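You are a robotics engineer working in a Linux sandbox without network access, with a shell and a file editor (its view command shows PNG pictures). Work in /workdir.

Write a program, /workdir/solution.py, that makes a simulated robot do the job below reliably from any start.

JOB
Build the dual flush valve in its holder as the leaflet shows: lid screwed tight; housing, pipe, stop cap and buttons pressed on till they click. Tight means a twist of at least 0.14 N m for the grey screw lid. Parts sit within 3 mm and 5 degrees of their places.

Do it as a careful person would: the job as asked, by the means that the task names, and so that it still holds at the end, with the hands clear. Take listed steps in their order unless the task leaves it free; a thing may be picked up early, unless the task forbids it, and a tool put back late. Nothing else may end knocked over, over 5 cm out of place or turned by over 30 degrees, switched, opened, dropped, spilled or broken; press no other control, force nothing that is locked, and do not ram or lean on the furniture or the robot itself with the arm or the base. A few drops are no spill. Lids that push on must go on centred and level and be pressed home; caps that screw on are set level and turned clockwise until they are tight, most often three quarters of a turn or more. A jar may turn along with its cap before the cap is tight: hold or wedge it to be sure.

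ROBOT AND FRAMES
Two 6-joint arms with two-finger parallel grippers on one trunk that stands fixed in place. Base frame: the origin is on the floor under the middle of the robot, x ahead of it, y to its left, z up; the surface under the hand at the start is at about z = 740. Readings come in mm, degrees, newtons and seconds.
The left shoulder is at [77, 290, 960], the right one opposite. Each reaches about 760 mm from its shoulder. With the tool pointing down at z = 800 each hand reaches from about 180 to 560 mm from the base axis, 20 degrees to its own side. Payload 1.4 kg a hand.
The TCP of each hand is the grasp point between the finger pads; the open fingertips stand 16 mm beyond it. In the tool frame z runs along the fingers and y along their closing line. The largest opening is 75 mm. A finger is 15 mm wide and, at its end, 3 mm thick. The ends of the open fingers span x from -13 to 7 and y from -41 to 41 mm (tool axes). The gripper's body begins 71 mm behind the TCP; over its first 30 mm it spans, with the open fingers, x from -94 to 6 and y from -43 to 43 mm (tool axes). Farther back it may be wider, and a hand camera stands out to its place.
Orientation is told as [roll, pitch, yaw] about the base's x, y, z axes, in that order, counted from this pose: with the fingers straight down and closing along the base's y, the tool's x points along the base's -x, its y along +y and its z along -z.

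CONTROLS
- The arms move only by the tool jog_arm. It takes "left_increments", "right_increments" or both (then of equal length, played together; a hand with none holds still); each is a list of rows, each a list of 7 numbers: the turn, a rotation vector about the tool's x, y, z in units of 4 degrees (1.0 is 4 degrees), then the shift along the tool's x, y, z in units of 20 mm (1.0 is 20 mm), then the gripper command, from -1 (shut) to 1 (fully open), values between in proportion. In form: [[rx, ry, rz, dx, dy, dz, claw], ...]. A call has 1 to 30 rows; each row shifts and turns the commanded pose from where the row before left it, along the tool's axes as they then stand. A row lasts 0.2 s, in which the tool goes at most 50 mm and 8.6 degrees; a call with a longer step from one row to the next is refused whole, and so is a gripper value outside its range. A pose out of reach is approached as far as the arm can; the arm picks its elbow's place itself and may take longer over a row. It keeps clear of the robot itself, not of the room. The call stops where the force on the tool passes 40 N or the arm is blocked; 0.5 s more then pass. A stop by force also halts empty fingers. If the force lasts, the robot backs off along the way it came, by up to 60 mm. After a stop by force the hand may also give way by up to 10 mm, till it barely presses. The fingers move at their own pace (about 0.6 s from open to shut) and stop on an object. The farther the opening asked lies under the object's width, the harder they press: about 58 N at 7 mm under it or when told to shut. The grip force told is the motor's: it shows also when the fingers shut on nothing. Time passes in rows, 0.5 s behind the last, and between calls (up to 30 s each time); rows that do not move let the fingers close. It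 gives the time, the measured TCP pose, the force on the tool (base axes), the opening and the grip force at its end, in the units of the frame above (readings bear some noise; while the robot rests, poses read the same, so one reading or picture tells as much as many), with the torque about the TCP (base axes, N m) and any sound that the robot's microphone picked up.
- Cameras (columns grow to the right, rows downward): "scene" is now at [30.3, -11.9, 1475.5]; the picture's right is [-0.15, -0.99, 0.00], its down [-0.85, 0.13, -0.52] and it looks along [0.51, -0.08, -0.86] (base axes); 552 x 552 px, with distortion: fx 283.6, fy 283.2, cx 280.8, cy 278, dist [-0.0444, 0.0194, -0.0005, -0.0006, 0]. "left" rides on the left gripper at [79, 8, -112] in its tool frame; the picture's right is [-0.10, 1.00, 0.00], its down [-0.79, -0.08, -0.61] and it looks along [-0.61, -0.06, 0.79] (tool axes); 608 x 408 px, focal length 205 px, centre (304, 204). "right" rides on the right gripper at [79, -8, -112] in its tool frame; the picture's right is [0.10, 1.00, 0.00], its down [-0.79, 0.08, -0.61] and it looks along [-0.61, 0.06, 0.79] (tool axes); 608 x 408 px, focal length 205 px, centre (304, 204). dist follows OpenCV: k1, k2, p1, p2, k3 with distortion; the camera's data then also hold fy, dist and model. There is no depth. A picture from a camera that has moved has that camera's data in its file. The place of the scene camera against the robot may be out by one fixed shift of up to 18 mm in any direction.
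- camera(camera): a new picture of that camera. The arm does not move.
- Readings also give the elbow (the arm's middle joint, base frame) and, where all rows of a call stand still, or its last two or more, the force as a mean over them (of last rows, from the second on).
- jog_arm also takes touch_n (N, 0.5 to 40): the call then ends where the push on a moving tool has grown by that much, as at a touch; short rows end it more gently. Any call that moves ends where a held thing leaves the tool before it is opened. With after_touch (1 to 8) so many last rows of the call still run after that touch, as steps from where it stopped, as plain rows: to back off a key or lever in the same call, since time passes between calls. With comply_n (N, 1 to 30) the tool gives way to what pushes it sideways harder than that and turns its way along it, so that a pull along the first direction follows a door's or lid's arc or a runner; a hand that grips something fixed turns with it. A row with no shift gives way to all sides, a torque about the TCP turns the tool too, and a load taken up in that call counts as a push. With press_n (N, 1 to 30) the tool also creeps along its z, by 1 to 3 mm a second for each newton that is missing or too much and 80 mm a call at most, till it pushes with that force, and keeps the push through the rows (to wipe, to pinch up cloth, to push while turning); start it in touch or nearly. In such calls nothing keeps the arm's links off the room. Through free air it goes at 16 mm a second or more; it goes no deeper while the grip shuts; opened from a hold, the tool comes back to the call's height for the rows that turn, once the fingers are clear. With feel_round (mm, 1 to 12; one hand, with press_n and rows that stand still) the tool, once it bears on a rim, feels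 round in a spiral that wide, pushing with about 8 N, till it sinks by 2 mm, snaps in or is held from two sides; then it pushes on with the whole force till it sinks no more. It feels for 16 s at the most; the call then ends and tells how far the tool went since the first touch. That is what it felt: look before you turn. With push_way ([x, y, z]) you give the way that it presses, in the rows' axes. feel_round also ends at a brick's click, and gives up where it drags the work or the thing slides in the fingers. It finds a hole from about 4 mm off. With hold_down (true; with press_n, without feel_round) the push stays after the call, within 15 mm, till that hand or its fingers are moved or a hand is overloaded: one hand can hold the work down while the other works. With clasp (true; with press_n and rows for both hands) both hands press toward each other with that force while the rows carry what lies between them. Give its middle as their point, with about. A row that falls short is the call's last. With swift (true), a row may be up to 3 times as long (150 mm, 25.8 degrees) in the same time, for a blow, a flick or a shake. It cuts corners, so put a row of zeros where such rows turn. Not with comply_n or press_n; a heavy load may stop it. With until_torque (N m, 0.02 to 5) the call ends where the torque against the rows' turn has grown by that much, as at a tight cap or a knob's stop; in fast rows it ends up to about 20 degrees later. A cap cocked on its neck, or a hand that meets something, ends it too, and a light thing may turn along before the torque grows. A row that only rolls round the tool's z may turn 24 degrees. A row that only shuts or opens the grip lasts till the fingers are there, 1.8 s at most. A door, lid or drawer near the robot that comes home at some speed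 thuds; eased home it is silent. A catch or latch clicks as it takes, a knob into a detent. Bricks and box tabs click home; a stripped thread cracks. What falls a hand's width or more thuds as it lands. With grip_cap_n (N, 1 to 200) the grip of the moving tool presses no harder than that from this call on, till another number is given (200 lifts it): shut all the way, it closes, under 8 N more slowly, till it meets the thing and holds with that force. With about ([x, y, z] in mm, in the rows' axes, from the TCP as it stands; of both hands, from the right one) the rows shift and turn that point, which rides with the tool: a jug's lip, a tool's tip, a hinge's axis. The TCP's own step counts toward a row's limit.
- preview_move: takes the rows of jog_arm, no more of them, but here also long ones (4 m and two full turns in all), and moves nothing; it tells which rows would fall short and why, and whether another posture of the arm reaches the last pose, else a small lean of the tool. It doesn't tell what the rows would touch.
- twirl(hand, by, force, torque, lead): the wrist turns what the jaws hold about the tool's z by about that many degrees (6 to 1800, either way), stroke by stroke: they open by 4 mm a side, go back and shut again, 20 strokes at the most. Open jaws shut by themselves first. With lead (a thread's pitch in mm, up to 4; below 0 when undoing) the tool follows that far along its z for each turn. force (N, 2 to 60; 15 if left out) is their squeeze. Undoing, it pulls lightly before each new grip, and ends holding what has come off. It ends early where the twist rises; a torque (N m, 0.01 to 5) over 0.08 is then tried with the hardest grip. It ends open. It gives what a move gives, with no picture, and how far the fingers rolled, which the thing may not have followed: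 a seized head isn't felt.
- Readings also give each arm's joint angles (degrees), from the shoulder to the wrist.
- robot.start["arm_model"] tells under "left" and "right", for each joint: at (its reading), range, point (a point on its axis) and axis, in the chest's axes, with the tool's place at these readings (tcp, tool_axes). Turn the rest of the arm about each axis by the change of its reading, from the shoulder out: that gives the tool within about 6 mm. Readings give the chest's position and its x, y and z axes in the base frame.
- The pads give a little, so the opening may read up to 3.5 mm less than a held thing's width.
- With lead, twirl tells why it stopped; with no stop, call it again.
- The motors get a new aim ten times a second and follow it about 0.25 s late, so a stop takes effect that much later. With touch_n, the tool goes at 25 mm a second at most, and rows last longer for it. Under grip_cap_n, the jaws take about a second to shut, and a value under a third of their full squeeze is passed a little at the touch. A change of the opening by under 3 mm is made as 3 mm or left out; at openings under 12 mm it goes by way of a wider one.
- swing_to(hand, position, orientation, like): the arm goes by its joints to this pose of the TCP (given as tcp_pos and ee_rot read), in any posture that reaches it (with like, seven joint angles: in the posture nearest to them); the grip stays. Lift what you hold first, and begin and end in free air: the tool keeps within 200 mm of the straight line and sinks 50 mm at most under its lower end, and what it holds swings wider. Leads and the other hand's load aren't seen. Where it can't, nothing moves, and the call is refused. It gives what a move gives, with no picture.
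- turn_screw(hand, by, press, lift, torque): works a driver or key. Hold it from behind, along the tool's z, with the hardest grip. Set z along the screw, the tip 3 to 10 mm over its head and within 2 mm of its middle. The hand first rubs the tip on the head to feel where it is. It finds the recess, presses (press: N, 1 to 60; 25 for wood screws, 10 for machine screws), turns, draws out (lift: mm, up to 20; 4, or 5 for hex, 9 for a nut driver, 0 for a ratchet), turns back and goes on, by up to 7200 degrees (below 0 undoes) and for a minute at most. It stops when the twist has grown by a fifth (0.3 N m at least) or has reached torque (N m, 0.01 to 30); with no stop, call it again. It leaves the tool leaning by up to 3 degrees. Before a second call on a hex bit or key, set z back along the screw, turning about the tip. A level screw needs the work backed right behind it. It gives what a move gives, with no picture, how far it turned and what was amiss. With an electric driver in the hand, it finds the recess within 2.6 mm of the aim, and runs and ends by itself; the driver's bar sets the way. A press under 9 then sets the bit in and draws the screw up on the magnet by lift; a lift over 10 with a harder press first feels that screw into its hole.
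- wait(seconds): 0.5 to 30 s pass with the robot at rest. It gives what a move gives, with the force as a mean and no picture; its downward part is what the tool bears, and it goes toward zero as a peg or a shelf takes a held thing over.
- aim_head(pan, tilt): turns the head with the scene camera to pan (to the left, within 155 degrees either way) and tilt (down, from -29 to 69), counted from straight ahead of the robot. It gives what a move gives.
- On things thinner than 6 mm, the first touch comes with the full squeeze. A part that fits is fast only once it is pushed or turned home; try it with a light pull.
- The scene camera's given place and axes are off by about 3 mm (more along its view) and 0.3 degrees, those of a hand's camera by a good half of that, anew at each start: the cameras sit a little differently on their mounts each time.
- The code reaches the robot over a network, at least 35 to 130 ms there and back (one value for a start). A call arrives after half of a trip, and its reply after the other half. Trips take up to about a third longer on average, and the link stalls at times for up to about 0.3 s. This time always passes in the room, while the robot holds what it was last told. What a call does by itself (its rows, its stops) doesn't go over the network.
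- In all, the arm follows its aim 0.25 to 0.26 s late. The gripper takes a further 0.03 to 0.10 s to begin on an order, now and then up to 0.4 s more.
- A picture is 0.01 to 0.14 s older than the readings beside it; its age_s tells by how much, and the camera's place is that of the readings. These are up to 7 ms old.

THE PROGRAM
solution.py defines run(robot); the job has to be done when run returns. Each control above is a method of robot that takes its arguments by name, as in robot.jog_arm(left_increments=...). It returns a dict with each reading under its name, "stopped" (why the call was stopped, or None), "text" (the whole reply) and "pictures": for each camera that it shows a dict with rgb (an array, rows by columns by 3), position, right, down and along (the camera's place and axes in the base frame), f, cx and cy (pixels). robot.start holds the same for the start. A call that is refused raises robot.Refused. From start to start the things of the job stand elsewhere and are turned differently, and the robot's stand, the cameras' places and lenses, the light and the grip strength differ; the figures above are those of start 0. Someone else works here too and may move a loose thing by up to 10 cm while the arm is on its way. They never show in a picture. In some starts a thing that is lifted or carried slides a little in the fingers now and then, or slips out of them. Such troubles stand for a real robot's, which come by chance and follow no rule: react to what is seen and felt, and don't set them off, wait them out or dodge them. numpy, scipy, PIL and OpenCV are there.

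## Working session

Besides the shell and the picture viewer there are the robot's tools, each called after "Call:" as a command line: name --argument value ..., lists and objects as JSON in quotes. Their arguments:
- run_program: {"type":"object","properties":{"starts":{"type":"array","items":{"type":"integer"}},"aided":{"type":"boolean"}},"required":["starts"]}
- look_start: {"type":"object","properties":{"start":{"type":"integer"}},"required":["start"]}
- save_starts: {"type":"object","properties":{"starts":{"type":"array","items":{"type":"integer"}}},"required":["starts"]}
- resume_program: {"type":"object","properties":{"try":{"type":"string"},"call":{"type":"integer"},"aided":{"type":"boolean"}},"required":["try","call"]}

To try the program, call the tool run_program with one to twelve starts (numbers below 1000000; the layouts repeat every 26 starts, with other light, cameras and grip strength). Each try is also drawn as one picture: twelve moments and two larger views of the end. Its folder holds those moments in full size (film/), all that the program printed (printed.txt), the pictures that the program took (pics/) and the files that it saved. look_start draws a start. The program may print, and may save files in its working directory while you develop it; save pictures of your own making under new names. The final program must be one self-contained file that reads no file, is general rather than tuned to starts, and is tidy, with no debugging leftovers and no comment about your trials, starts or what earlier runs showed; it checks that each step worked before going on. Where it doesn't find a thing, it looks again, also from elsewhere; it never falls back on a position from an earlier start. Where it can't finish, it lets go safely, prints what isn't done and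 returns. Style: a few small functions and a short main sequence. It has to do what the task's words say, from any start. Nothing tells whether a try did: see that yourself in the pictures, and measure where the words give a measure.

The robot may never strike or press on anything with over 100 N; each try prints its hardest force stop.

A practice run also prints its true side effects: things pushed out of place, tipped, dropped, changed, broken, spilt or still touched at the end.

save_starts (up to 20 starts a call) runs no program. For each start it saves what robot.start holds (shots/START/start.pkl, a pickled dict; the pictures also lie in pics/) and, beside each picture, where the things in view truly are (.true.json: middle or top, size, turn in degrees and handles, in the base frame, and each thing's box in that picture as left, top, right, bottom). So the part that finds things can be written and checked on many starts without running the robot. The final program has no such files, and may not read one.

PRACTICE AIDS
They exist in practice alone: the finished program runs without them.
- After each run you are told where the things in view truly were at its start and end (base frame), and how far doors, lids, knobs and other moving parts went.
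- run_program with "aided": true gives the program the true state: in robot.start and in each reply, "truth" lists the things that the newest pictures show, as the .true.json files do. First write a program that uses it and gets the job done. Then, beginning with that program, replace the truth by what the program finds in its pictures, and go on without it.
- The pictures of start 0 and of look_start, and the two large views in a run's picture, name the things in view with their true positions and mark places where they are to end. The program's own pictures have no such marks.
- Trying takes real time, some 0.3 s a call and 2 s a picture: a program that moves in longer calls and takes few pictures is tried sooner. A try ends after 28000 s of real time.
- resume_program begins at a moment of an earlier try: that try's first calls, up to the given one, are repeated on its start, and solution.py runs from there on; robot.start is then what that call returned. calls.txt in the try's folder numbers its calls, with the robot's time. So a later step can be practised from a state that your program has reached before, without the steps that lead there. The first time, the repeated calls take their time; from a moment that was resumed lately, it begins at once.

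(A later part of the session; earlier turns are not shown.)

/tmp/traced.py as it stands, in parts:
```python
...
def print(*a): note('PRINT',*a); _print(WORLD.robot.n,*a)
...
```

View /workdir/v/a.png

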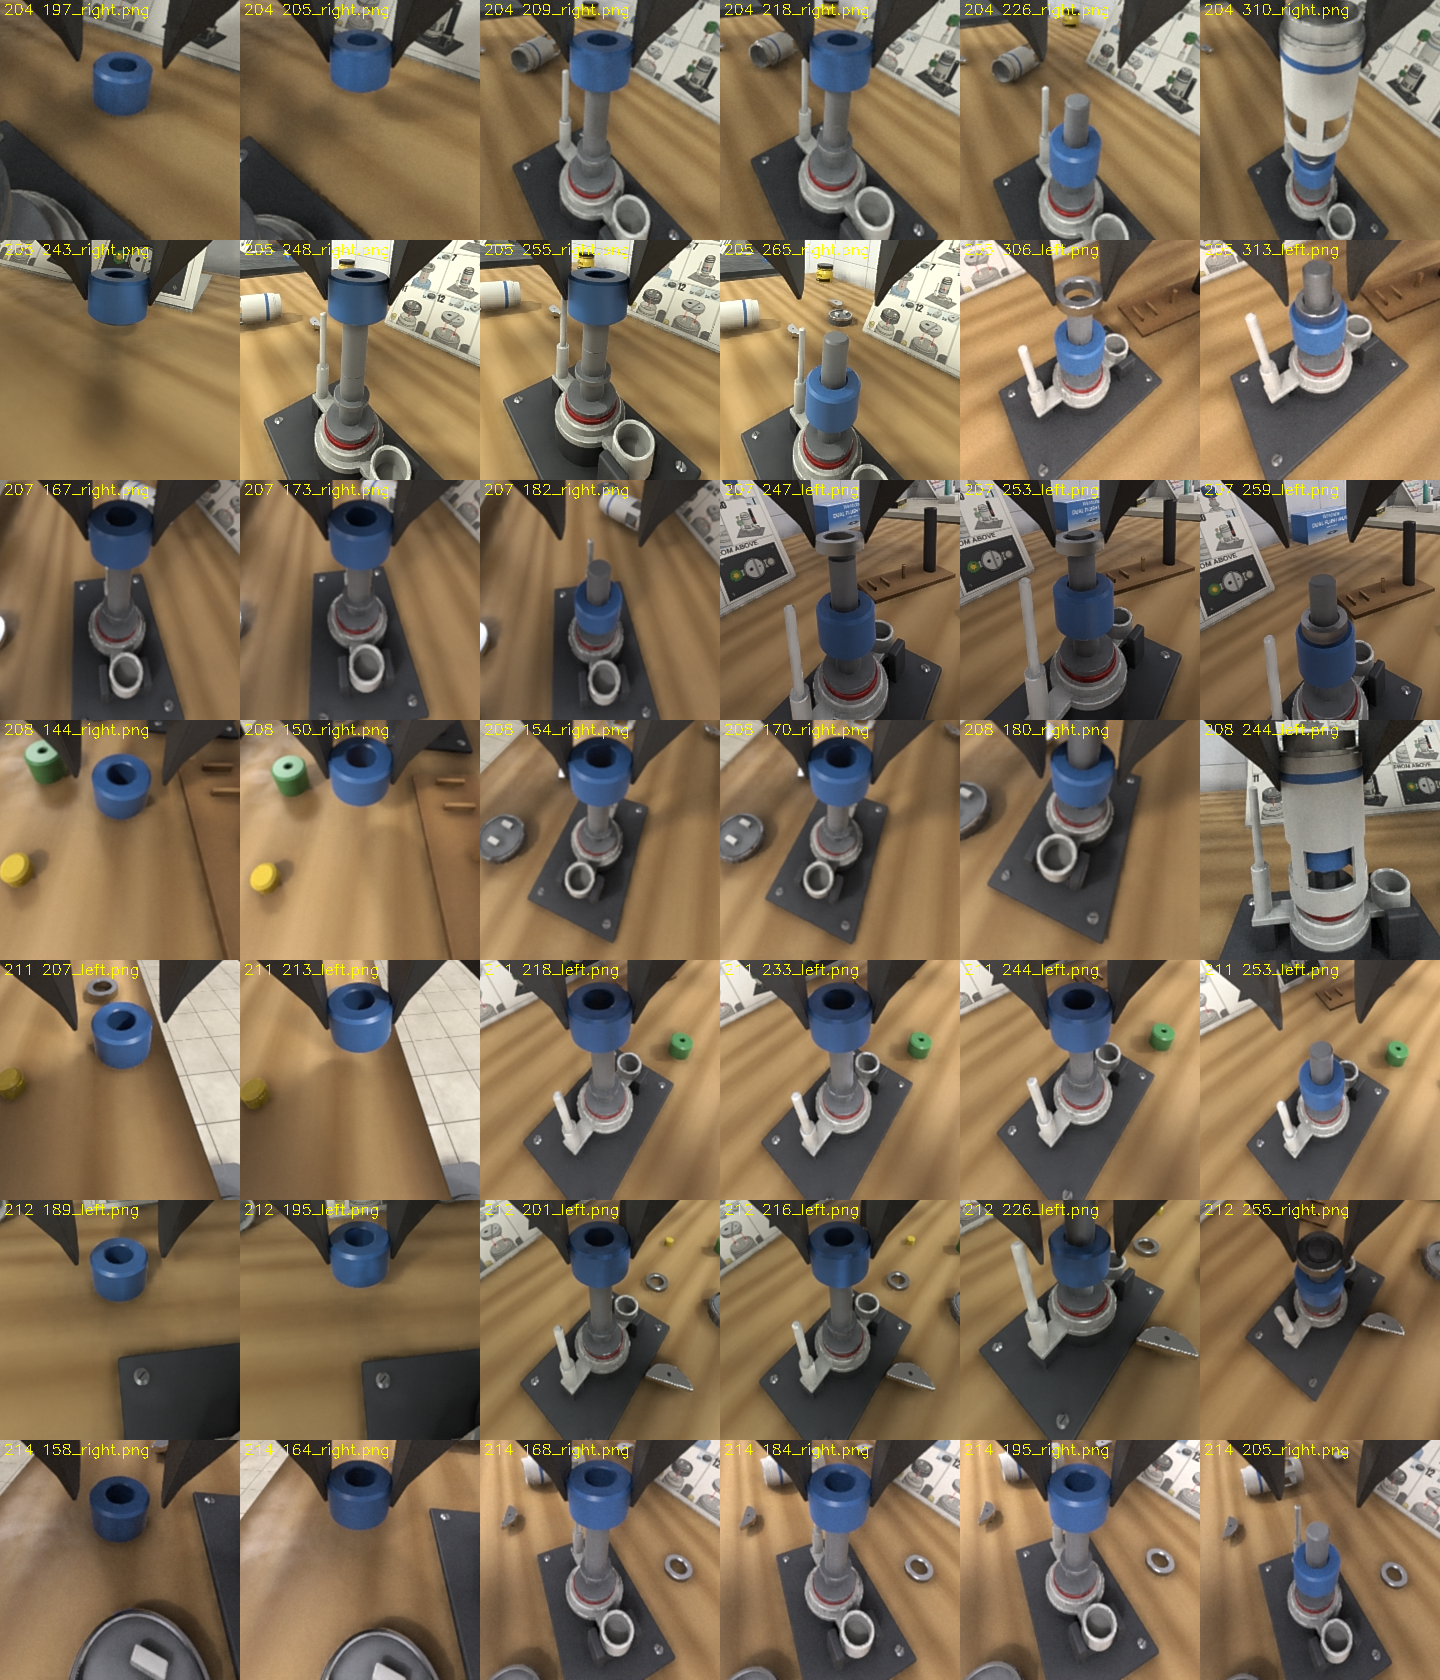

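```bash
cd /workdir && python - <<'EOF'
import glob,cv2,numpy as np,os
rows=[]
for n,lo,hi in (('204',226,310),('208',180,244),('211',253,330),('212',226,300),('214',205,300)):
    d=f'runs/062_start{n}'
    fs=[f for f in sorted(glob.glob(d+'/pics/*.png'),key=lambda f:int(os.path.basename(f).split('_')[0])) if 'scene' not in f and lo<int(os.path.basename(f).split('_')[0])<hi]
    def blue(f):
        im=cv2.imread(f)[0:260,220:390].astype(float)+4; m=np.uint8((np.log(im[...,0]/im[...,2])>.35)&(np.log(im[...,0]/im[...,1])>.15))
        return cv2.erode(m,np.ones((4,14))).sum()
    fs=[f for f in fs if blue(f)>10]
    print(n,[os.path.basename(f) for f in fs])
    ims=[]
    for f in fs[:6]:
        im=cv2.imread(f)[0:240,184:424][::-1,::-1].copy(); cv2.putText(im,n+' '+os.path.basename(f),(3,14),0,.5,(0,255,255),1); ims.append(im)
    while len(ims)<6: ims.append(np.zeros((240,240,3),np.uint8))
    rows.append(np.hstack(ims))
cv2.imwrite('v/a.png',np.vstack(rows))
EOF
```

```text
204 ['243_right.png', '246_right.png', '250_right.png', '259_right.png', '262_right.png', '266_right.png', '268_right.png', '295_right.png', '300_right.png', '303_right.png', '306_right.png', '308_right.png']
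208 ['182_right.png', '197_right.png', '200_right.png', '202_right.png', '205_right.png', '209_right.png', '212_right.png', '216_left.png', '224_left.png', '227_left.png', '230_left.png', '233_left.png', '237_left.png', '240_left.png']
211 ['267_right.png', '272_right.png', '282_right.png', '285_right.png', '290_right.png', '292_right.png', '297_left.png', '305_left.png', '308_left.png', '312_left.png', '315_left.png', '325_left.png', '328_left.png']
212 ['228_left.png', '242_right.png', '244_right.png', '252_right.png', '255_right.png', '259_right.png', '261_right.png', '291_right.png', '295_right.png']
214 ['222_right.png', '236_right.png', '238_right.png', '245_right.png', '248_right.png', '251_right.png', '257_right.png', '259_right.png', '288_right.png', '292_right.png', '294_right.png', '296_right.png', '299_right.png']
```

View /workdir/v/a.png

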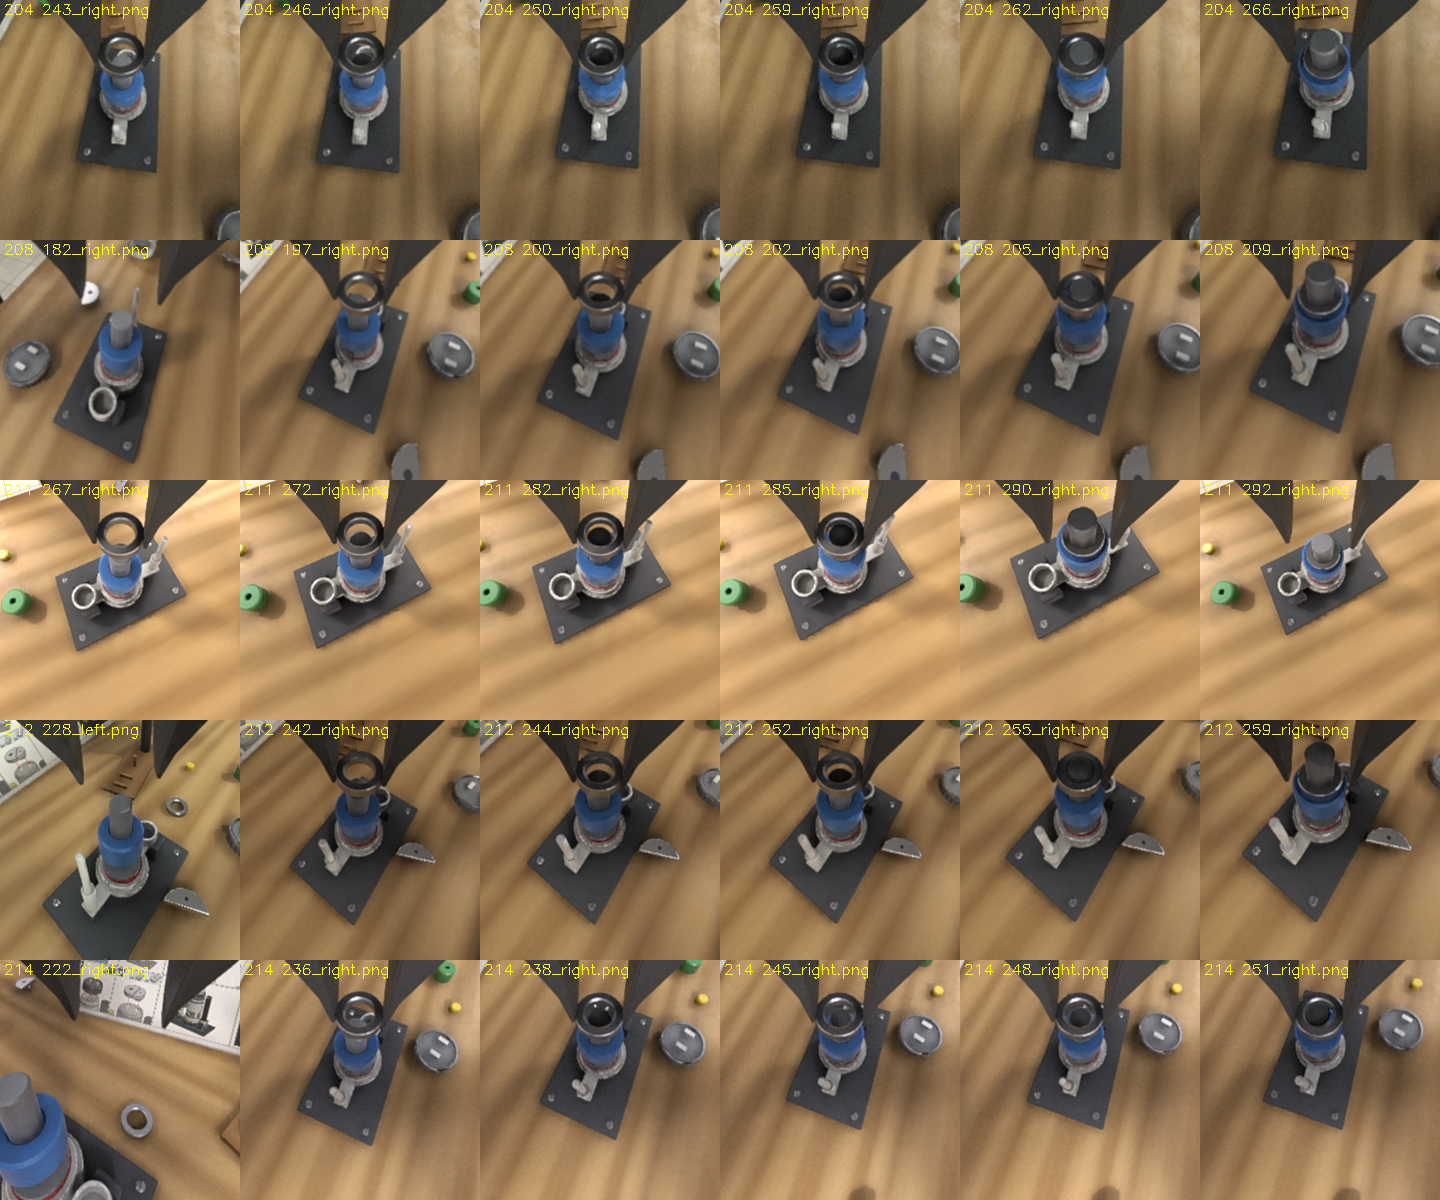

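```bash
cd /workdir && python - <<'EOF'
import cv2,numpy as np
ims=[]
for k in (257,259,288,292):
    im=cv2.imread(f'runs/062_start214/pics/{k}_right.png')[0:240,184:424][::-1,::-1].copy(); ims.append(cv2.resize(im,None,fx=1.5,fy=1.5,interpolation=cv2.INTER_CUBIC))
cv2.imwrite('v/a.png',np.hstack(ims))
EOF
ls runs/062_start204; grep -n -i "twirl\|until_torque" runs/062_start204/calls.txt | cut -c1-260 | tail -20; grep -n "def screw\|def tighten\|twirl\|until_torque\|TIGHT" solution.py
```

```text
calls.txt
film
film.png
pics
printed.txt
solution.py
1961:TIGHT = 0.17   # N m beyond what the arm's own friction reads
2002:def tighten(world, body):
2011:    limit, twists = np.median(turn(arm, path, np.inf)) + TIGHT, []
```

View /workdir/v/a.png

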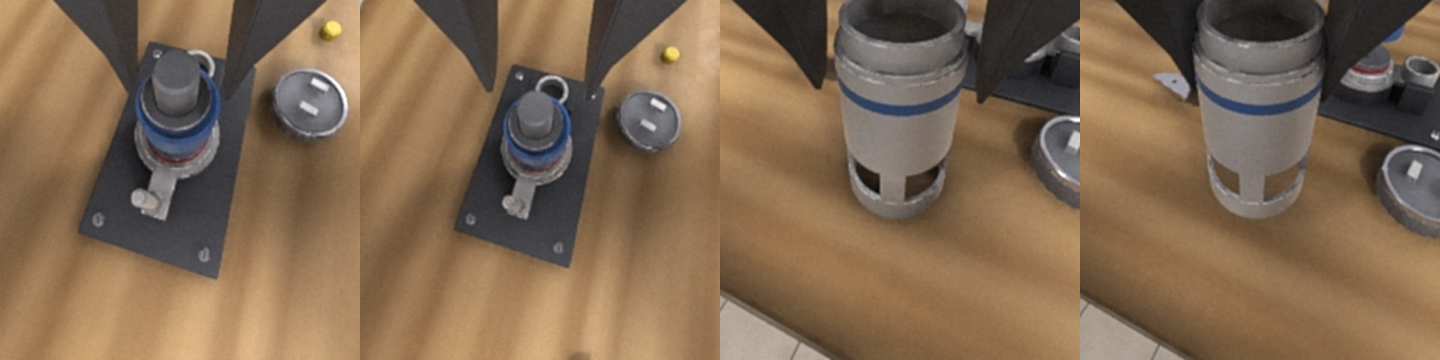

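```bash
cd /workdir && sed -n 1,520p solution.py
```

```text
"""Builds the dual flush valve in its holder, step by step as on the leaflet.

Units are mm, degrees and newtons; a pose is a 4x4 matrix. Models of the parts are fitted to the edges in the
hand cameras' pictures, and one Kalman filter keeps the parts' poses together with the arms' calibration.
"""
from contextlib import suppress
from dataclasses import dataclass
from functools import cached_property, lru_cache

import cv2
import numpy as np
from scipy.linalg import block_diag
from scipy.spatial import cKDTree
from scipy.spatial.transform import Rotation

TABLE = 740.0
UP = np.array([0.0, 0.0, 1.0])
RAD = np.pi / 180


class Trouble(Exception):
    """A step did not work as it should."""


# ---------------------------------------------------------------- poses

def length(v):
    return np.linalg.norm(v, axis=-1)


def unit(v):
    return v / np.maximum(length(v)[..., None], 1e-9)


def stack(*columns):
    return np.stack(np.broadcast_arrays(*columns), -1).astype(float)


def skew(v):
    return np.cross(np.eye(3), np.asarray(v, float)[..., None, :])


def pose(turn=(0, 0, 0), shift=(0, 0, 0)):
    """Pose, or array of poses, from a rotation vector and a shift."""
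    turn = np.radians(turn)
    angle, K = length(turn)[..., None, None], skew(unit(turn))
    T = np.zeros(np.broadcast_shapes(turn.shape, np.shape(shift))[:-1] + (4, 4))
    T[..., :3, :3] = np.eye(3) + np.sin(angle) * K + (1 - np.cos(angle)) * K @ K
    T[..., :3, 3], T[..., 3, 3] = shift, 1
    return T


def at(x=0.0, y=0.0, z=0.0, yaw=0.0):
    return pose(stack(0, 0, yaw), stack(x, y, z))


def pitched(angle):
    return pose(stack(0, angle, 0))


def turned(T, yaw, point):
    """T turned about the upright line through the point."""
    return at(*point, yaw) @ at(*-point) @ T


def inv(T):
    return np.linalg.inv(T)


def apply(T, points):
    shift = T[..., :3, 3] if points.ndim == 1 else T[..., None, :3, 3]
    return points @ T[..., :3, :3].swapaxes(-1, -2) + shift


def twist(T):
    """Rotation vector and shift of a pose, as six numbers."""
    return np.concatenate([Rotation.from_matrix(T[..., :3, :3]).as_rotvec(degrees=True), T[..., :3, 3]], -1)


def nudged(T, step):
    return T @ pose(step[..., :3], step[..., 3:])


def adjoint(T):
    """Matrix that tells a small twist of a frame as the twist of the frame T that is fixed to it."""
    R = T[:3, :3].T
    return np.block([[R, np.zeros((3, 3))], [-RAD * R @ skew(T[:3, 3]), R]])


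def between(a, b, step):
    """Poses on the straight way from a to b, about `step` mm or a third as many degrees apart."""
    move = twist(inv(a) @ b)
    count = int(max(length(move[3:]), 3 * length(move[:3])) / step) + 1
    return nudged(a, np.arange(1, count + 1)[:, None] / count * move)


def heading(v):
    return np.degrees(np.arctan2(v[..., 1], v[..., 0]))


def angle_between(a, b):
    return np.degrees(np.arccos(np.clip((unit(a) * unit(b)).sum(-1), -1, 1)))


def tilt_of(T):
    return angle_between(T[..., :3, 2], UP)


# ---------------------------------------------------------------- solids

def spaced(span, step=2.5):
    count = max(2, int(span / step + 0.6))
    return (np.arange(count)[:, None] + 0.5) / count


def edge_rows(points, along, face_a, face_b, bevel):
    """Edge samples as rows of point, tangent, the two faces' normals and the edge's radius."""
    return np.c_[np.hstack(np.broadcast_arrays(points, along, face_a, face_b)), np.full(len(points), bevel)]


def slab(z, dz, z0, z1):
    a, b = (z0 - z) / (dz + 1e-12), (z1 - z) / (dz + 1e-12)
    return np.maximum(np.minimum(a, b), 0), np.minimum(np.maximum(a, b), 1)


class Round:
    """Upright cylinder, with a bore if `hole` is given."""

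    def __init__(self, radius, z0, z1, hole=0.0, x=0.0, y=0.0, bevel=0.4):
        self.radius, self.z0, self.z1, self.hole, self.bevel = radius, z0, z1, hole, bevel
        self.centre = np.array([x, y, 0.0])

    def edges(self):
        rows = []
        for radius, side, bevel in ((self.radius, 1, self.bevel), (self.hole, -1, 0.4)):
            if radius > 0:
                a = 2 * np.pi * spaced(max(2 * np.pi * radius, 35))
                out = np.c_[np.cos(a), np.sin(a), 0 * a]
                for z, up in ((self.z0, -1), (self.z1, 1)):
                    core = self.centre + out * (radius - side * bevel) + UP * (z - up * bevel)
                    rows.append(edge_rows(core, np.cross(UP, out), side * out, up * UP, bevel))
        return np.vstack(rows)

    def limbs(self, eye):
        """The two lines where the wall turns away from the eye."""
        d = eye - self.centre
        middle, half = np.arctan2(d[1], d[0]), np.arccos(min(1, self.radius / max(length(d[:2]), 1e-6)))
        height = self.z1 - self.z0 - 2 * self.bevel
        if height < 3 or half == 0:
            return np.zeros((0, 13))
        line = self.centre + UP * (self.z0 + self.bevel + height * spaced(height))
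        outs = [np.array([np.cos(a), np.sin(a), 0]) for a in (middle - half, middle + half)]
        return np.vstack([edge_rows(line + out * self.radius, UP, out + unit(d), out - unit(d), 0) for out in outs])

    def hides(self, p, d, slack):
        """Which segments from p to p + d pass through the solid, shrunk by slack."""
        p = p - self.centre
        lo, hi = slab(p[:, 2], d[:, 2], self.z0 + slack, self.z1 - slack)
        a, b = (d[:, :2] ** 2).sum(1) + 1e-9, (p[:, :2] * d[:, :2]).sum(1)
        miss = (p[:, :2] ** 2).sum(1) - b * b / a
        half = np.sqrt(np.maximum((self.radius - slack) ** 2 - miss, 0) / a)
        lo, hi = np.maximum(lo, -b / a - half), np.minimum(hi, -b / a + half)
        if not self.hole:
            return lo < hi
        half = np.sqrt(np.maximum((self.hole + slack) ** 2 - miss, 0) / a)
        return (lo < hi) & ((lo < -b / a - half) | (hi > -b / a + half))

    def sideways(self, p):
        r = length((p - self.centre)[..., :2])
        return np.maximum(r - self.radius, self.hole - r if self.hole else -1e3)


class Prism:
    """Upright prism over a convex outline that is listed anticlockwise."""

    def __init__(self, outline, z0, z1, bevel=0.4):
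        self.corners = np.c_[np.array(outline, float), np.zeros(len(outline))]
        self.sides = np.roll(self.corners, -1, 0) - self.corners
        self.normals = unit(np.cross(self.sides, UP))
        self.offsets = (self.normals * self.corners).sum(1)
        self.z0, self.z1, self.bevel = z0, z1, bevel

    def edges(self):
        rows, b = [], self.bevel
        for corner, side, out, before in zip(self.corners, self.sides, self.normals, np.roll(self.normals, 1, 0)):
            line = corner + side * spaced(length(side)) - b * out
            rows += [edge_rows(line + UP * (z - up * b), unit(side), out, up * UP, b)
                     for z, up in ((self.z0, -1), (self.z1, 1))]
            if out @ before < 0.8:
                z = self.z0 + (self.z1 - self.z0) * spaced(self.z1 - self.z0)
                rows.append(edge_rows(corner - b * (out + before) / (1 + out @ before) + UP * z, UP, out, before, b))
        return np.vstack(rows)

    def limbs(self, eye):
        return np.zeros((0, 13))

    def hides(self, p, d, slack):
        lo, hi = slab(p[:, 2], d[:, 2], self.z0 + slack, self.z1 - slack)
        rate = d @ self.normals.T + 1e-12
        cut = (self.offsets - slack - p @ self.normals.T) / rate
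        return np.maximum(lo, np.where(rate < 0, cut, 0).max(1)) < np.minimum(hi, np.where(rate > 0, cut, 1).min(1))

    def sideways(self, p):
        return (p @ self.normals.T - self.offsets).max(-1)


def box(x0, x1, y0, y1, z0, z1, bevel=0.4, yaw=0):
    corners = np.array([(x0, y0, 0), (x1, y0, 0), (x1, y1, 0), (x0, y1, 0)], float)
    return Prism(apply(at(yaw=yaw), corners)[:, :2], z0, z1, bevel)


def segment(radius, chord, z0, z1):
    """The piece of a disc that lies beyond x = chord."""
    a = np.arccos(chord / radius) * np.linspace(-1, 1, 14)
    return Prism(radius * np.c_[np.cos(a), np.sin(a)], z0, z1)


class Shape:
    """A union of solids."""

    def __init__(self, *solids):
        self.solids = solids
        rows = np.vstack([s.edges() for s in solids])
        self.rows = rows[~self.seams(rows)]
        self.low, self.high = self.rows[:, :3].min(0) - 1, self.rows[:, :3].max(0) + 1
        self.middle = (self.low + self.high) / 2
        self.reach = length(self.rows[:, :3] - self.middle).max() + 1
        self.size = np.median(self.high - self.low) / 2

    def distance(self, p):
        return np.min([np.maximum(s.sideways(p), np.maximum(s.z0 - p[..., 2], p[..., 2] - s.z1))
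                       for s in self.solids], axis=0)

    def seams(self, rows):
        """Which edges don't show, as another solid carries a face on. Those with no bevel are painted, and do."""
        a, b, bevel = rows[:, 6:9], rows[:, 9:12], rows[:, 12:]
        corner = rows[:, :3] + bevel * (a + b)
        flush = [(self.distance(corner + 0.8 * on - 0.6 * out) < 0) & (self.distance(corner + 0.8 * on + 0.6 * out) > 0)
                 for on, out in ((a, b), (b, a))]
        return np.any(flush, axis=0) & (bevel[:, 0] > 0)

    @cached_property
    def cloud(self):
        """Points just under the surface, about 4 mm apart, in random order."""
        count = int(np.prod(self.high - self.low).clip(4e4, 3e5))
        points = np.random.default_rng(0).uniform(self.low, self.high, (count, 3))
        points = points[np.abs(self.distance(points) + 0.4) < 0.4]
        return points[np.sort(np.unique((points // 4).astype(int), axis=0, return_index=True)[1])]

    def hides(self, p, eye, slack=0.3):
        """Which points the shape hides from the eye."""
        d = eye - p
        t = np.clip(((self.middle - p) * d).sum(1) / (d * d).sum(1), 0, 1)
        near = np.flatnonzero(length(p + t[:, None] * d - self.middle) < self.reach - min(slack, 0))
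        hidden = np.zeros(len(p), bool)
        for solid in self.solids if len(near) else ():
            hidden[near] |= solid.hides(p[near], d[near], slack)
        return hidden

    def outline(self, eye):
        """Edge points seen from the eye, their normals across the line of sight, and which lie on the silhouette."""
        rows = np.vstack([self.rows] + [s.limbs(eye) for s in self.solids])
        p, along, a, b, bevel = rows[:, :3], rows[:, 3:6], rows[:, 6:9], rows[:, 9:12], rows[:, 12:]
        sight = unit(eye - p)
        facing = ((a * sight).sum(1) > 0).astype(int) + ((b * sight).sum(1) > 0)
        across = np.cross(along, sight)
        normal = unit(across) * np.sign((across * (a + b)).sum(1, keepdims=True) + 1e-9)
        p = p + bevel * np.where(facing[:, None] == 1, normal, unit(a + b))
        seen = (facing > 0) & (length(across) > 0.25)
        seen[seen] = ~self.hides((p + 0.6 * bevel * unit(a + b))[seen], eye)
        p, normal = p[seen], normal[seen]
        return p, normal, ~self.hides(2 * p - eye + 0.9 * normal, eye, 0)


# ---------------------------------------------------------------- the valve

@dataclass
class Grip:
    """The fingers close across the upright line through (x, 0), and reach down to z."""
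    z: float
    width: float
    x: float = 0.0
    yaws: tuple = None
    cost: float = 0.0
    flat: bool = False  # whether a pad meets a flat face


@dataclass(eq=False)
class Part:
    name: str
    colour: str
    shape: Shape
    symmetry: int = 0         # smallest turn after which it looks the same; 0 for a round part
    base: 'Part' = None       # what it is mounted on
    place: np.ndarray = None  # its pose on that base
    entry: float = 0.0        # height over its place at which it begins to fit
    snug: float = 0.0         # height over its place at which it meets its last tight fit
    release: tuple = (0,)     # heights over its place at which it may be let go
    clicks: bool = False
    grips: tuple = ()
    squeeze: float = 30.0

    @property
    def inside(self):
        """Height over its place under which it surely is in its last tight fit."""
        return max(0.6 * self.snug - 1.2, 3.6) if self.clicks else max(self.snug - 3.3, self.release[0] + 1.9)


POSTS = [box(26.4, 28.2, -5.9, 5.9, 16.2, 44, 0.1, yaw) for yaw in (45, 135, 225, 315)]  # between the windows
STEMS = [box(x - 3, x + 3, -6.8, 6.8, 14.6, 22.5) for x in (-8.9, 14.2)]                 # under the buttons

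HOLDER = Part('holder', 'black', Shape(
    box(-80, 80, -50, 50, 0, 4.8, 1), Round(30.1, 4.8, 24.8, 20.3, bevel=0.8), box(-54.2, -39.9, -8, 8, 4.8, 25, 0.8),
    box(36.6, 56, -22.5, -14.6, 4.8, 35.6, 1), box(36.6, 56, 14.6, 22.5, 4.8, 35.6, 1),
    box(36.6, 56, -14.6, 14.6, 4.8, 24.8, 0.8),
    *[Round(3.9, 4.8, 6.2, x=x, y=y) for x in (-68, 68) for y in (-38, 38)]), 360)
SEAT = Part('valve seat', 'white', Shape(
    Round(19.9, 0, 17.1), Round(30.1, 17.1, 22), Round(26.1, 22, 29, bevel=1), Round(11.2, 29, 32, bevel=1),
    Round(4.1, 32, 77, bevel=1.5), box(-55, -28, -8, 8, 17.5, 22), Round(6.1, 22, 57, x=-48),
    Round(3, 57, 115.6, x=-48, bevel=1.5), Round(14, 17.1, 36.4, 11.5, x=47), box(28, 35.5, -11, 11, 17.5, 22)),
    360, HOLDER, at(z=8.5), 16.3, 16.3, grips=(Grip(46, 8), Grip(58, 8, cost=0.5)))
WASHER = Part('seal washer', 'red', Shape(Round(22, 0, 4, 11.4, bevel=0.7)),
              0, SEAT, at(z=29), 48, 3, (5,), grips=(Grip(-3, 43), Grip(1.5, 43, cost=9)), squeeze=4)
TUBE = Part('lift tube', 'grey', Shape(Round(21.3, 0, 2.8), Round(9.9, 2.8, 96, bevel=2), Round(14.5, 23.5, 28.3)),
            0, SEAT, at(z=33), 44, 44, (0, 10, 20), grips=(Grip(45, 20), Grip(68, 20, cost=0.5)))
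BLUE = Part('blue float', 'blue', Shape(Round(21.9, 0, 29.2, 10.4, bevel=1.8)),
            0, TUBE, at(z=28), 68, 68, (0, 20, 40), grips=(Grip(10, 44),))
RING = Part('ring weight', 'chrome', Shape(Round(17.1, 0, 8.9, 10.7, bevel=0.7)),
            0, TUBE, at(z=58), 38, 38, (0, 10, 20), grips=(Grip(2, 34),))
HOUSING = Part('housing', 'white', Shape(
    Round(28.6, 0, 16.2, 26.8), Round(28.6, 44, 97, 26.8), Round(28.6, 83.7, 89.7, 27.9, bevel=0),
    Round(28.6, 97, 100, 23.4), Round(24.9, 100, 113.7, 23.4), *POSTS),
    90, SEAT, at(z=22), 107, 7, (0,), True, (Grip(72, 57), Grip(52, 57, cost=0.5)), 60)
GREEN = Part('green float', 'green', Shape(Round(14.8, 0, 27.2, 3.2, bevel=1.6)),
             0, SEAT, at(x=-48, z=57), 59, 59, (0, 20, 40), grips=(Grip(11, 30),))
CAP = Part('stop cap', 'yellow', Shape(Round(8, 0, 13, bevel=1.5)),
           0, SEAT, at(x=-48, z=106.5), 9, 9, (0,), True, (Grip(3, 16),), 60)
PIPE = Part('overflow pipe', 'black', Shape(Round(10.5, 0, 119.7, 8.6, bevel=0.7)),
            0, SEAT, at(x=47, z=22.5), 14, 14, (0,), True, (Grip(75, 21), Grip(100, 21, cost=0.5)), 60)
LID = Part('screw lid', 'grey', Shape(Round(28.8, 0, 14.6), Round(28.1, 14.6, 17.9, 24.8), *STEMS),
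           360, HOUSING, at(z=103.5), 10, 10, (6,), grips=(Grip(4, 57.5),))
SMALL = Part('small button', 'chrome', Shape(
    segment(23.9, 6.4, 7.7, 15.5), Round(1.9, 15, 15.55, x=14, bevel=0)),
    360, LID, at(z=14.6), 8, 8, (0,), True, (Grip(6.5, 17.5, 15.2, (90, 270), flat=True),), 60)
LARGE = Part('large button', 'chrome', Shape(
    segment(24, -3.1, 7.8, 15.6), Round(4.2, 15, 15.65, x=8.7, bevel=0)),
    360, LID, at(z=14.6, yaw=180), 8, 8, (0,), True,
    (Grip(6.5, 48, 2.5, (0, 180)), Grip(6.5, 27, 10.5, (90, 270), flat=True)), 60)
STEPS = [SEAT, WASHER, TUBE, BLUE, RING, HOUSING, GREEN, CAP, PIPE, LID, SMALL, LARGE]

# For two nearly round parts: the details that show how they are turned, the rest, and the turns that look alike.
DETAILS = {
    HOUSING: (Part('posts', 'white', Shape(*POSTS), 90), Shape(*HOUSING.shape.solids[:2]), (0, -23, 23, 45)),
    LID: (Part('stems', 'grey', Shape(*STEMS), 360), Shape(*LID.shape.solids[:2]), (0, 180))}

PEG_BOARD = Shape(
    box(-27, 143, -32, 32, 0, 8), box(-14, 14, -14, 14, 8, 16), Round(5, 8, 34, x=57), Round(8, 8, 34, x=113))


# ---------------------------------------------------------------- arm and gripper

JOINT_AXES = np.eye(3)[[2, 1, 1, 1, 0, 2]]
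LINKS = [np.eye(4), at(x=20), at(z=264) @ pitched(-90), at(245, 0, 60) @ pitched(-90), at(z=-74), np.eye(4)]
WRIST_TO_TOOL = at(-44, 0, -166.3) @ pitched(180)
LOWEST = np.array([-125, -86, 19, -87, -87, -117])
HIGHEST = np.array([125, 116, 160, 87, 87, 117])
STIFFNESS = np.array([80, 80, 80, 10, 10, 10]) * 1000 * RAD  # N mm for each degree
WIDEST = 75.0

# The gripper in slices along the tool's z: its least x, its greatest x and half its width or a finger's thickness.
SLICES, BACKS, FRONTS, THICKNESS = np.array([
    (-240, -80, -10, 34), (-180, -79, -11, 34), (-130, -77, -12, 34), (-86, -76, -12, 34), (-85, -92, 2, 46),
    (-72, -95, 7, 24), (-50, -96, 7, 23), (-42, -70, 7, 18), (-30, -51, 7, 13), (-10, -30, 6.5, 6.5), (0, -20, 6, 4.5),
    (16, -6, 4.5, 2.5)]).T
TRUNK = Shape(box(-100, 166, -442, 442, 700, 859), *[Round(70, 700, 1080, x=60, y=y) for y in (-300, 300)])
CAMERA_BODY = np.array([86.0, 0.0, -121.0])
PAD = np.array([-2.0, 0.0, 10.0])  # the middle of the finger pads
FINGERTIP = np.array([(4.5, 0, 16), (-6, 0, 16), (-20, 0, 0)])


class FingerOutline:
    """The outline of the two fingers as their camera sees it: up the pad's far edge and down the finger's back."""

    CORNERS = np.array([(-44.3, 2.2, -28.2), (-19.3, 0.1, -3.2), (-5.3, -0.1, 12.8), (10.1, -0.6, 12.8),
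                        (6.7, 5.4, -3.2), (7.2, 6.7, -13.2), (7.7, 14.4, -33.2), (7.7, 21.2, -49.2)])
    cloud = np.zeros((0, 3))

    def __init__(self, gap):
        finger = self.CORNERS + [0, gap / 2, 0]
        sides = [*zip(finger, finger[1:]), *zip(finger[1:] * [1, -1, 1], finger * [1, -1, 1])]
        self.rows = np.vstack([stack(*(a + (b - a) * spaced(length(b - a))).T, *(b - a)) for a, b in sides])

    def outline(self, eye):
        points, along = self.rows[:, :3], self.rows[:, 3:]
        return points, unit(np.cross(along, eye - points)), np.ones(len(points), bool)


def lifted(T, height):
    """A tool's pose drawn back upwards, but square to the fingers' closing line."""
    closing = T[..., :3, 1]
    return pose(shift=np.asarray(height)[..., None] * unit(UP - closing * closing[..., 2:])) @ T


def joint_frames(q):
    """Poses of the six joints and of the tool, from the foot of the arm."""
    frames, T = [], np.eye(4)
    for i, link in enumerate(LINKS):
        T = T @ link @ pose(q[..., i, None] * JOINT_AXES[i])
        frames.append(T)
    return frames + [T @ WRIST_TO_TOOL]


def forward(q):
    return joint_frames(q)[-1]


def jacobian(q):
    """Twist of the tool, in its own axes, for a degree of each joint."""
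    *frames, tool = joint_frames(q)
    return np.column_stack([adjoint(inv(T) @ tool)[:, :3] @ axis for T, axis in zip(frames, JOINT_AXES)])


def inverse(T):
    """Joint angles for tool poses. Beyond reach, the elbow's angle goes on falling by a degree for each mm."""
    wrist = T @ inv(WRIST_TO_TOOL)
    azimuth = heading(wrist[..., :3, 3])
    W = at(yaw=-azimuth) @ wrist
    pitch = np.arctan2(W[..., 0, 2], W[..., 2, 2])
    lean, roll = -np.arcsin(W[..., 1, 2].clip(-1, 1)), np.arctan2(W[..., 1, 0], W[..., 1, 1])
    r, z = W[..., 0, 3] - 20 + 74 * np.sin(pitch), W[..., 2, 3] + 74 * np.cos(pitch)
    span, upper, lower = np.hypot(r, z), 264, np.hypot(245, 60)
    bend = np.arccos(((span ** 2 - upper ** 2 - lower ** 2) / (2 * upper * lower)).clip(-1, 1))
    shoulder = np.arctan2(r, z) - np.arctan2(lower * np.sin(bend), upper + lower * np.cos(bend))
    elbow = bend + np.arctan2(60, 245) - RAD * np.maximum(span - upper - lower, 0)
    return stack(azimuth, *np.degrees([shoulder, elbow, pitch + np.pi - shoulder - elbow, lean, roll]))


def leeway(q):
    """Degrees to the nearest joint limit; those of a nearly straight elbow count for less."""
    return np.minimum((q - LOWEST) / [1, 1, 3, 1, 1, 1], HIGHEST - q).min(-1)


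def gripper_distance(p, gap):
    """Distance from the gripper, roughly, of points in the tool's frame."""
    x, y, z = p[..., 0], np.abs(p[..., 1]), p[..., 2]
    outer = np.interp(z, SLICES, THICKNESS + gap / 2 * (SLICES > -80))
    across = np.maximum(y - outer, np.minimum(gap / 2 - y, z + 57))
    along = np.maximum(x - np.interp(z, SLICES, FRONTS), 0.7 * (np.interp(z, SLICES, BACKS) - x))
    return np.maximum(np.maximum(across, along), np.maximum(z - 16, -240 - z))


def hand_distance(p, gap, side):
    """The same for the gripper together with its camera and the camera's stalk."""
    p = p - [0, 8 * side, 0]
    stalk = np.maximum(np.hypot(p[..., 1], p[..., 2] + 116) - 8, np.abs(p[..., 0] - 35) - 50)
    return np.minimum(gripper_distance(p + [0, 8 * side, 0], gap), np.minimum(stalk, length(p - CAMERA_BODY) - 19))


def hand_corners(gap):
    """The hand's outermost points."""
    y = THICKNESS + gap / 2 * (SLICES > -80)
    corners = [stack(x, side * y, SLICES) for x in (BACKS, (BACKS + FRONTS) / 2, FRONTS) for side in (-1, 1)]
    return np.vstack(corners + [CAMERA_BODY + [(x, y, z) for x, z in ((2.5, 16.5), (17, -2.5)) for y in (-20, 20)]])


# ---------------------------------------------------------------- estimation

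class Frame:
    """A pose, and its twist for a change of the filter's state."""

    def __init__(self, T, J):
        self.T, self.J = T, J

    def __matmul__(self, other):
        return Frame(self.T @ other.T, adjoint(other.T) @ self.J + other.J)

    def inverse(self):
        return Frame(inv(self.T), -adjoint(inv(self.T)) @ self.J)


class Filter:
    """Kalman filter over the errors of its members' estimates."""

    def __init__(self):
        self.cov, self.members = np.zeros((0, 0)), []

    def join(self, member, sigmas):
        member.slots = slice(len(self.cov), len(self.cov) + len(sigmas))
        self.cov = block_diag(self.cov, np.diag(np.square(sigmas)))
        self.members.append(member)

    def spread(self, frame):
        return frame.J @ self.cov @ frame.J.T

    def update(self, frame, info, pull, noise=0):
        """Takes in a measurement of the frame's twist: its information matrix, and that times the twist."""
        shared = self.cov @ frame.J.T
        gain = shared @ inv(np.eye(6) + info @ (frame.J @ shared + noise))
        self.cov = self.cov - gain @ info @ shared.T
        self.cov = (self.cov + self.cov.T) / 2
        for member in self.members:
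            member.nudge(gain[member.slots] @ pull)

    def expect(self, frame, T, sigmas):
        """Takes in that the frame is known to lie at T."""
        info = np.diag(1 / np.square(sigmas))
        self.update(frame, info, info @ twist(inv(frame.T) @ T))

    def redefine(self, slots, J, noise):
        """Some slots become a linear function of the state, plus noise."""
        F = np.eye(len(self.cov))
        F[slots] = J
        self.cov = F @ self.cov @ F.T
        self.cov[slots, slots] += noise


class Link:
    """A pose that the filter estimates."""

    def __init__(self, kalman, T, sigmas):
```

```bash
cd /workdir && sed -n 1930,2081p solution.py; head -5 runs/062_start204/calls.txt | cut -c1-200
```

```text
        if not body.clicked and ('thud' in arm.heard or max(scores, default=1) < SEEN):
            body.forget()
            raise Trouble(f'the {self.part.name} is not seen at its place')


class WasherFitting(Fitting):
    """The washer is not round in the grip. Laid off centre on its boss it tips, and then a finger pushes it on."""

    def enter(self):
        """Its hole is wide of the post."""

    def drive(self):
        """Fingers that stop wide of the washer have met the seat under it, and go again a little higher."""
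        arm, across = self.arm, self.arm.pads[:3, 1]
        arm.settle(*self.over(self.release, 3 * across), (0.7, 0.8))
        T, tip = self.over(0, -1.5 * across)
        T = at(z=self.place(0)[2, 3] - apply(T, FINGERTIP)[:, 2].min()) @ T
        let_go(arm, 62)
        for height in (1.9, 3.1, 4.3):
            arm.settle(at(z=height) @ T, tip, (0.7, 0.5))
            with suppress(Trouble):  # the call ends where the washer drops flat between the fingers
                arm.fingers(43, 2)
            pushed = arm.gap < 46
            arm.fingers(60)
            arm.resume()
            if pushed:
                break


# ---------------------------------------------------------------- the lid

TIGHT = 0.17   # N m beyond what the arm's own friction reads
THREAD = 720   # degrees that the lid takes to run down
STROKE_GAP = 70


def plan_stroke(world, body):
    """The arm, its pose on the lid at which a long clockwise stroke begins, and the stroke's angle."""
    poses, costs = grasps(LID)
    room = Room(world, body)
    costs = np.array([strain(arm, world.home(LID) @ poses[0], STROKE_GAP, 36, room) for arm in world.arms]) + costs
    worst = np.maximum.accumulate([np.roll(costs, count, axis=1) for count in range(8)])
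    total = worst[1:] + (20 / np.arange(1, 8)).reshape(-1, 1, 1, 1)
    if np.isinf(total.min()):
        raise Trouble('no arm can turn the lid')
    count, arm, yaw, tilt = np.unravel_index(total.argmin(), total.shape)
    return world.arms[arm], poses[0, yaw, tilt], 15 * (count + 1)


def turn(arm, path, limit, push=0):
    """Goes along the path, 15 degrees at a time, until the twist passes the limit. Returns the twists read."""
    twists = []
    for piece in np.reshape(path[1:], (-1, 2, 6)):
        arm.follow(piece, push=push)
        twists.append(arm.torque)
        if arm.torque > limit:
            break
    return twists


def stroke(arm, path, limit, squeeze):
    """Grips the lid, turns it, lets go and comes back. Returns the twists read."""
    arm.fingers(0, squeeze)
    if abs(arm.gap - LID.grips[0].width) > 3:
        raise Trouble('the fingers missed the lid')
    twists = turn(arm, path, limit, arm.thrust(-2 * UP, PAD))
    arm.fingers(STROKE_GAP)
    arm.resume()
    arm.follow(path[2 * len(twists) - 1::-1])
    return twists


def tighten(world, body):
    """Screws the lid on until it resists three times running. The grip is light: the pads slide, no thread strips."""
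    arm, grasp, sweep = plan_stroke(world, body)
    arm.opening = STROKE_GAP
    travel(world, arm, arm.joints_for(at(z=36) @ world.home(LID) @ grasp))
    world.look(arm, doubts={body: SCREWED})
    start = world.home(LID) @ grasp
    arm.settle(start, PAD)
    path = arm.joints_for(turned(start, np.arange(0, -sweep - 1, -7.5), world.home(LID)[:3, 3]))
    limit, twists = np.median(turn(arm, path, np.inf)) + TIGHT, []
    arm.follow(path[-2::-1])
    while np.count_nonzero(np.greater(twists[-3:], limit)) < 3:
        if 15 * len(twists) > 1.5 * THREAD:
            raise Trouble('the lid does not get tight')
        twists += stroke(arm, path, limit, 16 + max(0, 15 * len(twists) - THREAD - 45) / 15)
    arm.slide(at(z=36) @ arm.tool, rest=2)
    body.put(world.home(LID), [0.5, 0.5, 4, 0.5, 0.5, 2])
    world.look(arm, doubts={body: SCREWED})
    if length(offset(world, body)) > 2.7:
        raise Trouble('the lid does not sit right')


# ---------------------------------------------------------------- the job

def mount(world, body):
    part = body.part
    if not sits(world, body):
        fetch(world, body)
        fitting = (WasherFitting if part is WASHER else Fitting)(world, body)
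        if not is_in(world, body):
            fitting.approach()
            fitting.enter()
        fitting.drive()
        fitting.leave()
    if not sits(world, body):
        raise Trouble(f'the {part.name} does not sit right')
    body.move(body.T @ at(yaw=-nearest_yaw(world, body)), np.zeros(6))
    place = at(z=part.release[0] * (part is LID)) @ part.place
    on_base = world.bodies[part.base].frame().inverse() @ body.frame()
    world.kalman.expect(on_base, place, [0.4, 0.4, 0.7, 0.4, 0.4, 0.3])
    body.mounted = True


def do_step(world, body):
    """Mounts one part, beginning anew after any trouble."""
    for attempt in range(12):
        body.attempt = attempt
        try:
            if attempt:
                back_off(world)
            if not locate(world, body):
                break
            if not body.mounted:
                mount(world, body)
            if body.part is LID:
                tighten(world, body)
            return
        except Trouble as trouble:
            print(f'Trying again: {trouble}.')
            body.bad_views += [arm.camera().T[:3, 3] for arm in world.arms]
    raise Trouble(f'the {body.part.name} ' + ('could not be mounted' if body.known else 'was not found'))


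def run(robot):
    world, to_do = World(robot), list(STEPS)
    try:
        survey(world)
        while to_do:
            do_step(world, world.bodies[to_do[0]])
            to_do.pop(0)
    except (Trouble, robot.Refused) as trouble:
        print(f'Stopped: {trouble}.')
        for _ in range(4):
            with suppress(Trouble, robot.Refused):
                back_off(world)
                break
    for arm in world.arms:
        with suppress(Trouble, robot.Refused):
            park(world, arm)
    print('Not done: ' + ', '.join(part.name for part in to_do) if to_do else 'The valve is built.')
1 0.5 s camera
2 1.6 s camera
3 6.0 s jog_arm
4 8.5 s jog_arm
5 8.6 s camera
```

```bash
cd /workdir && grep -n -i -E "\btrial|\bstart [0-9]|earlier run|\brun [0-9]|debug|TODO|open\(|imwrite|pickle|truth|\.json|sleep" solution.py; grep -n "print(" solution.py; python -m pyflakes solution.py 2>&1 | head; awk 'length>120' solution.py | wc -l
```

```text
2060:            print(f'Trying again: {trouble}.')
2073:        print(f'Stopped: {trouble}.')
2081:    print('Not done: ' + ', '.join(part.name for part in to_do) if to_do else 'The valve is built.')
python3.13: No module named pyflakes
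0
```

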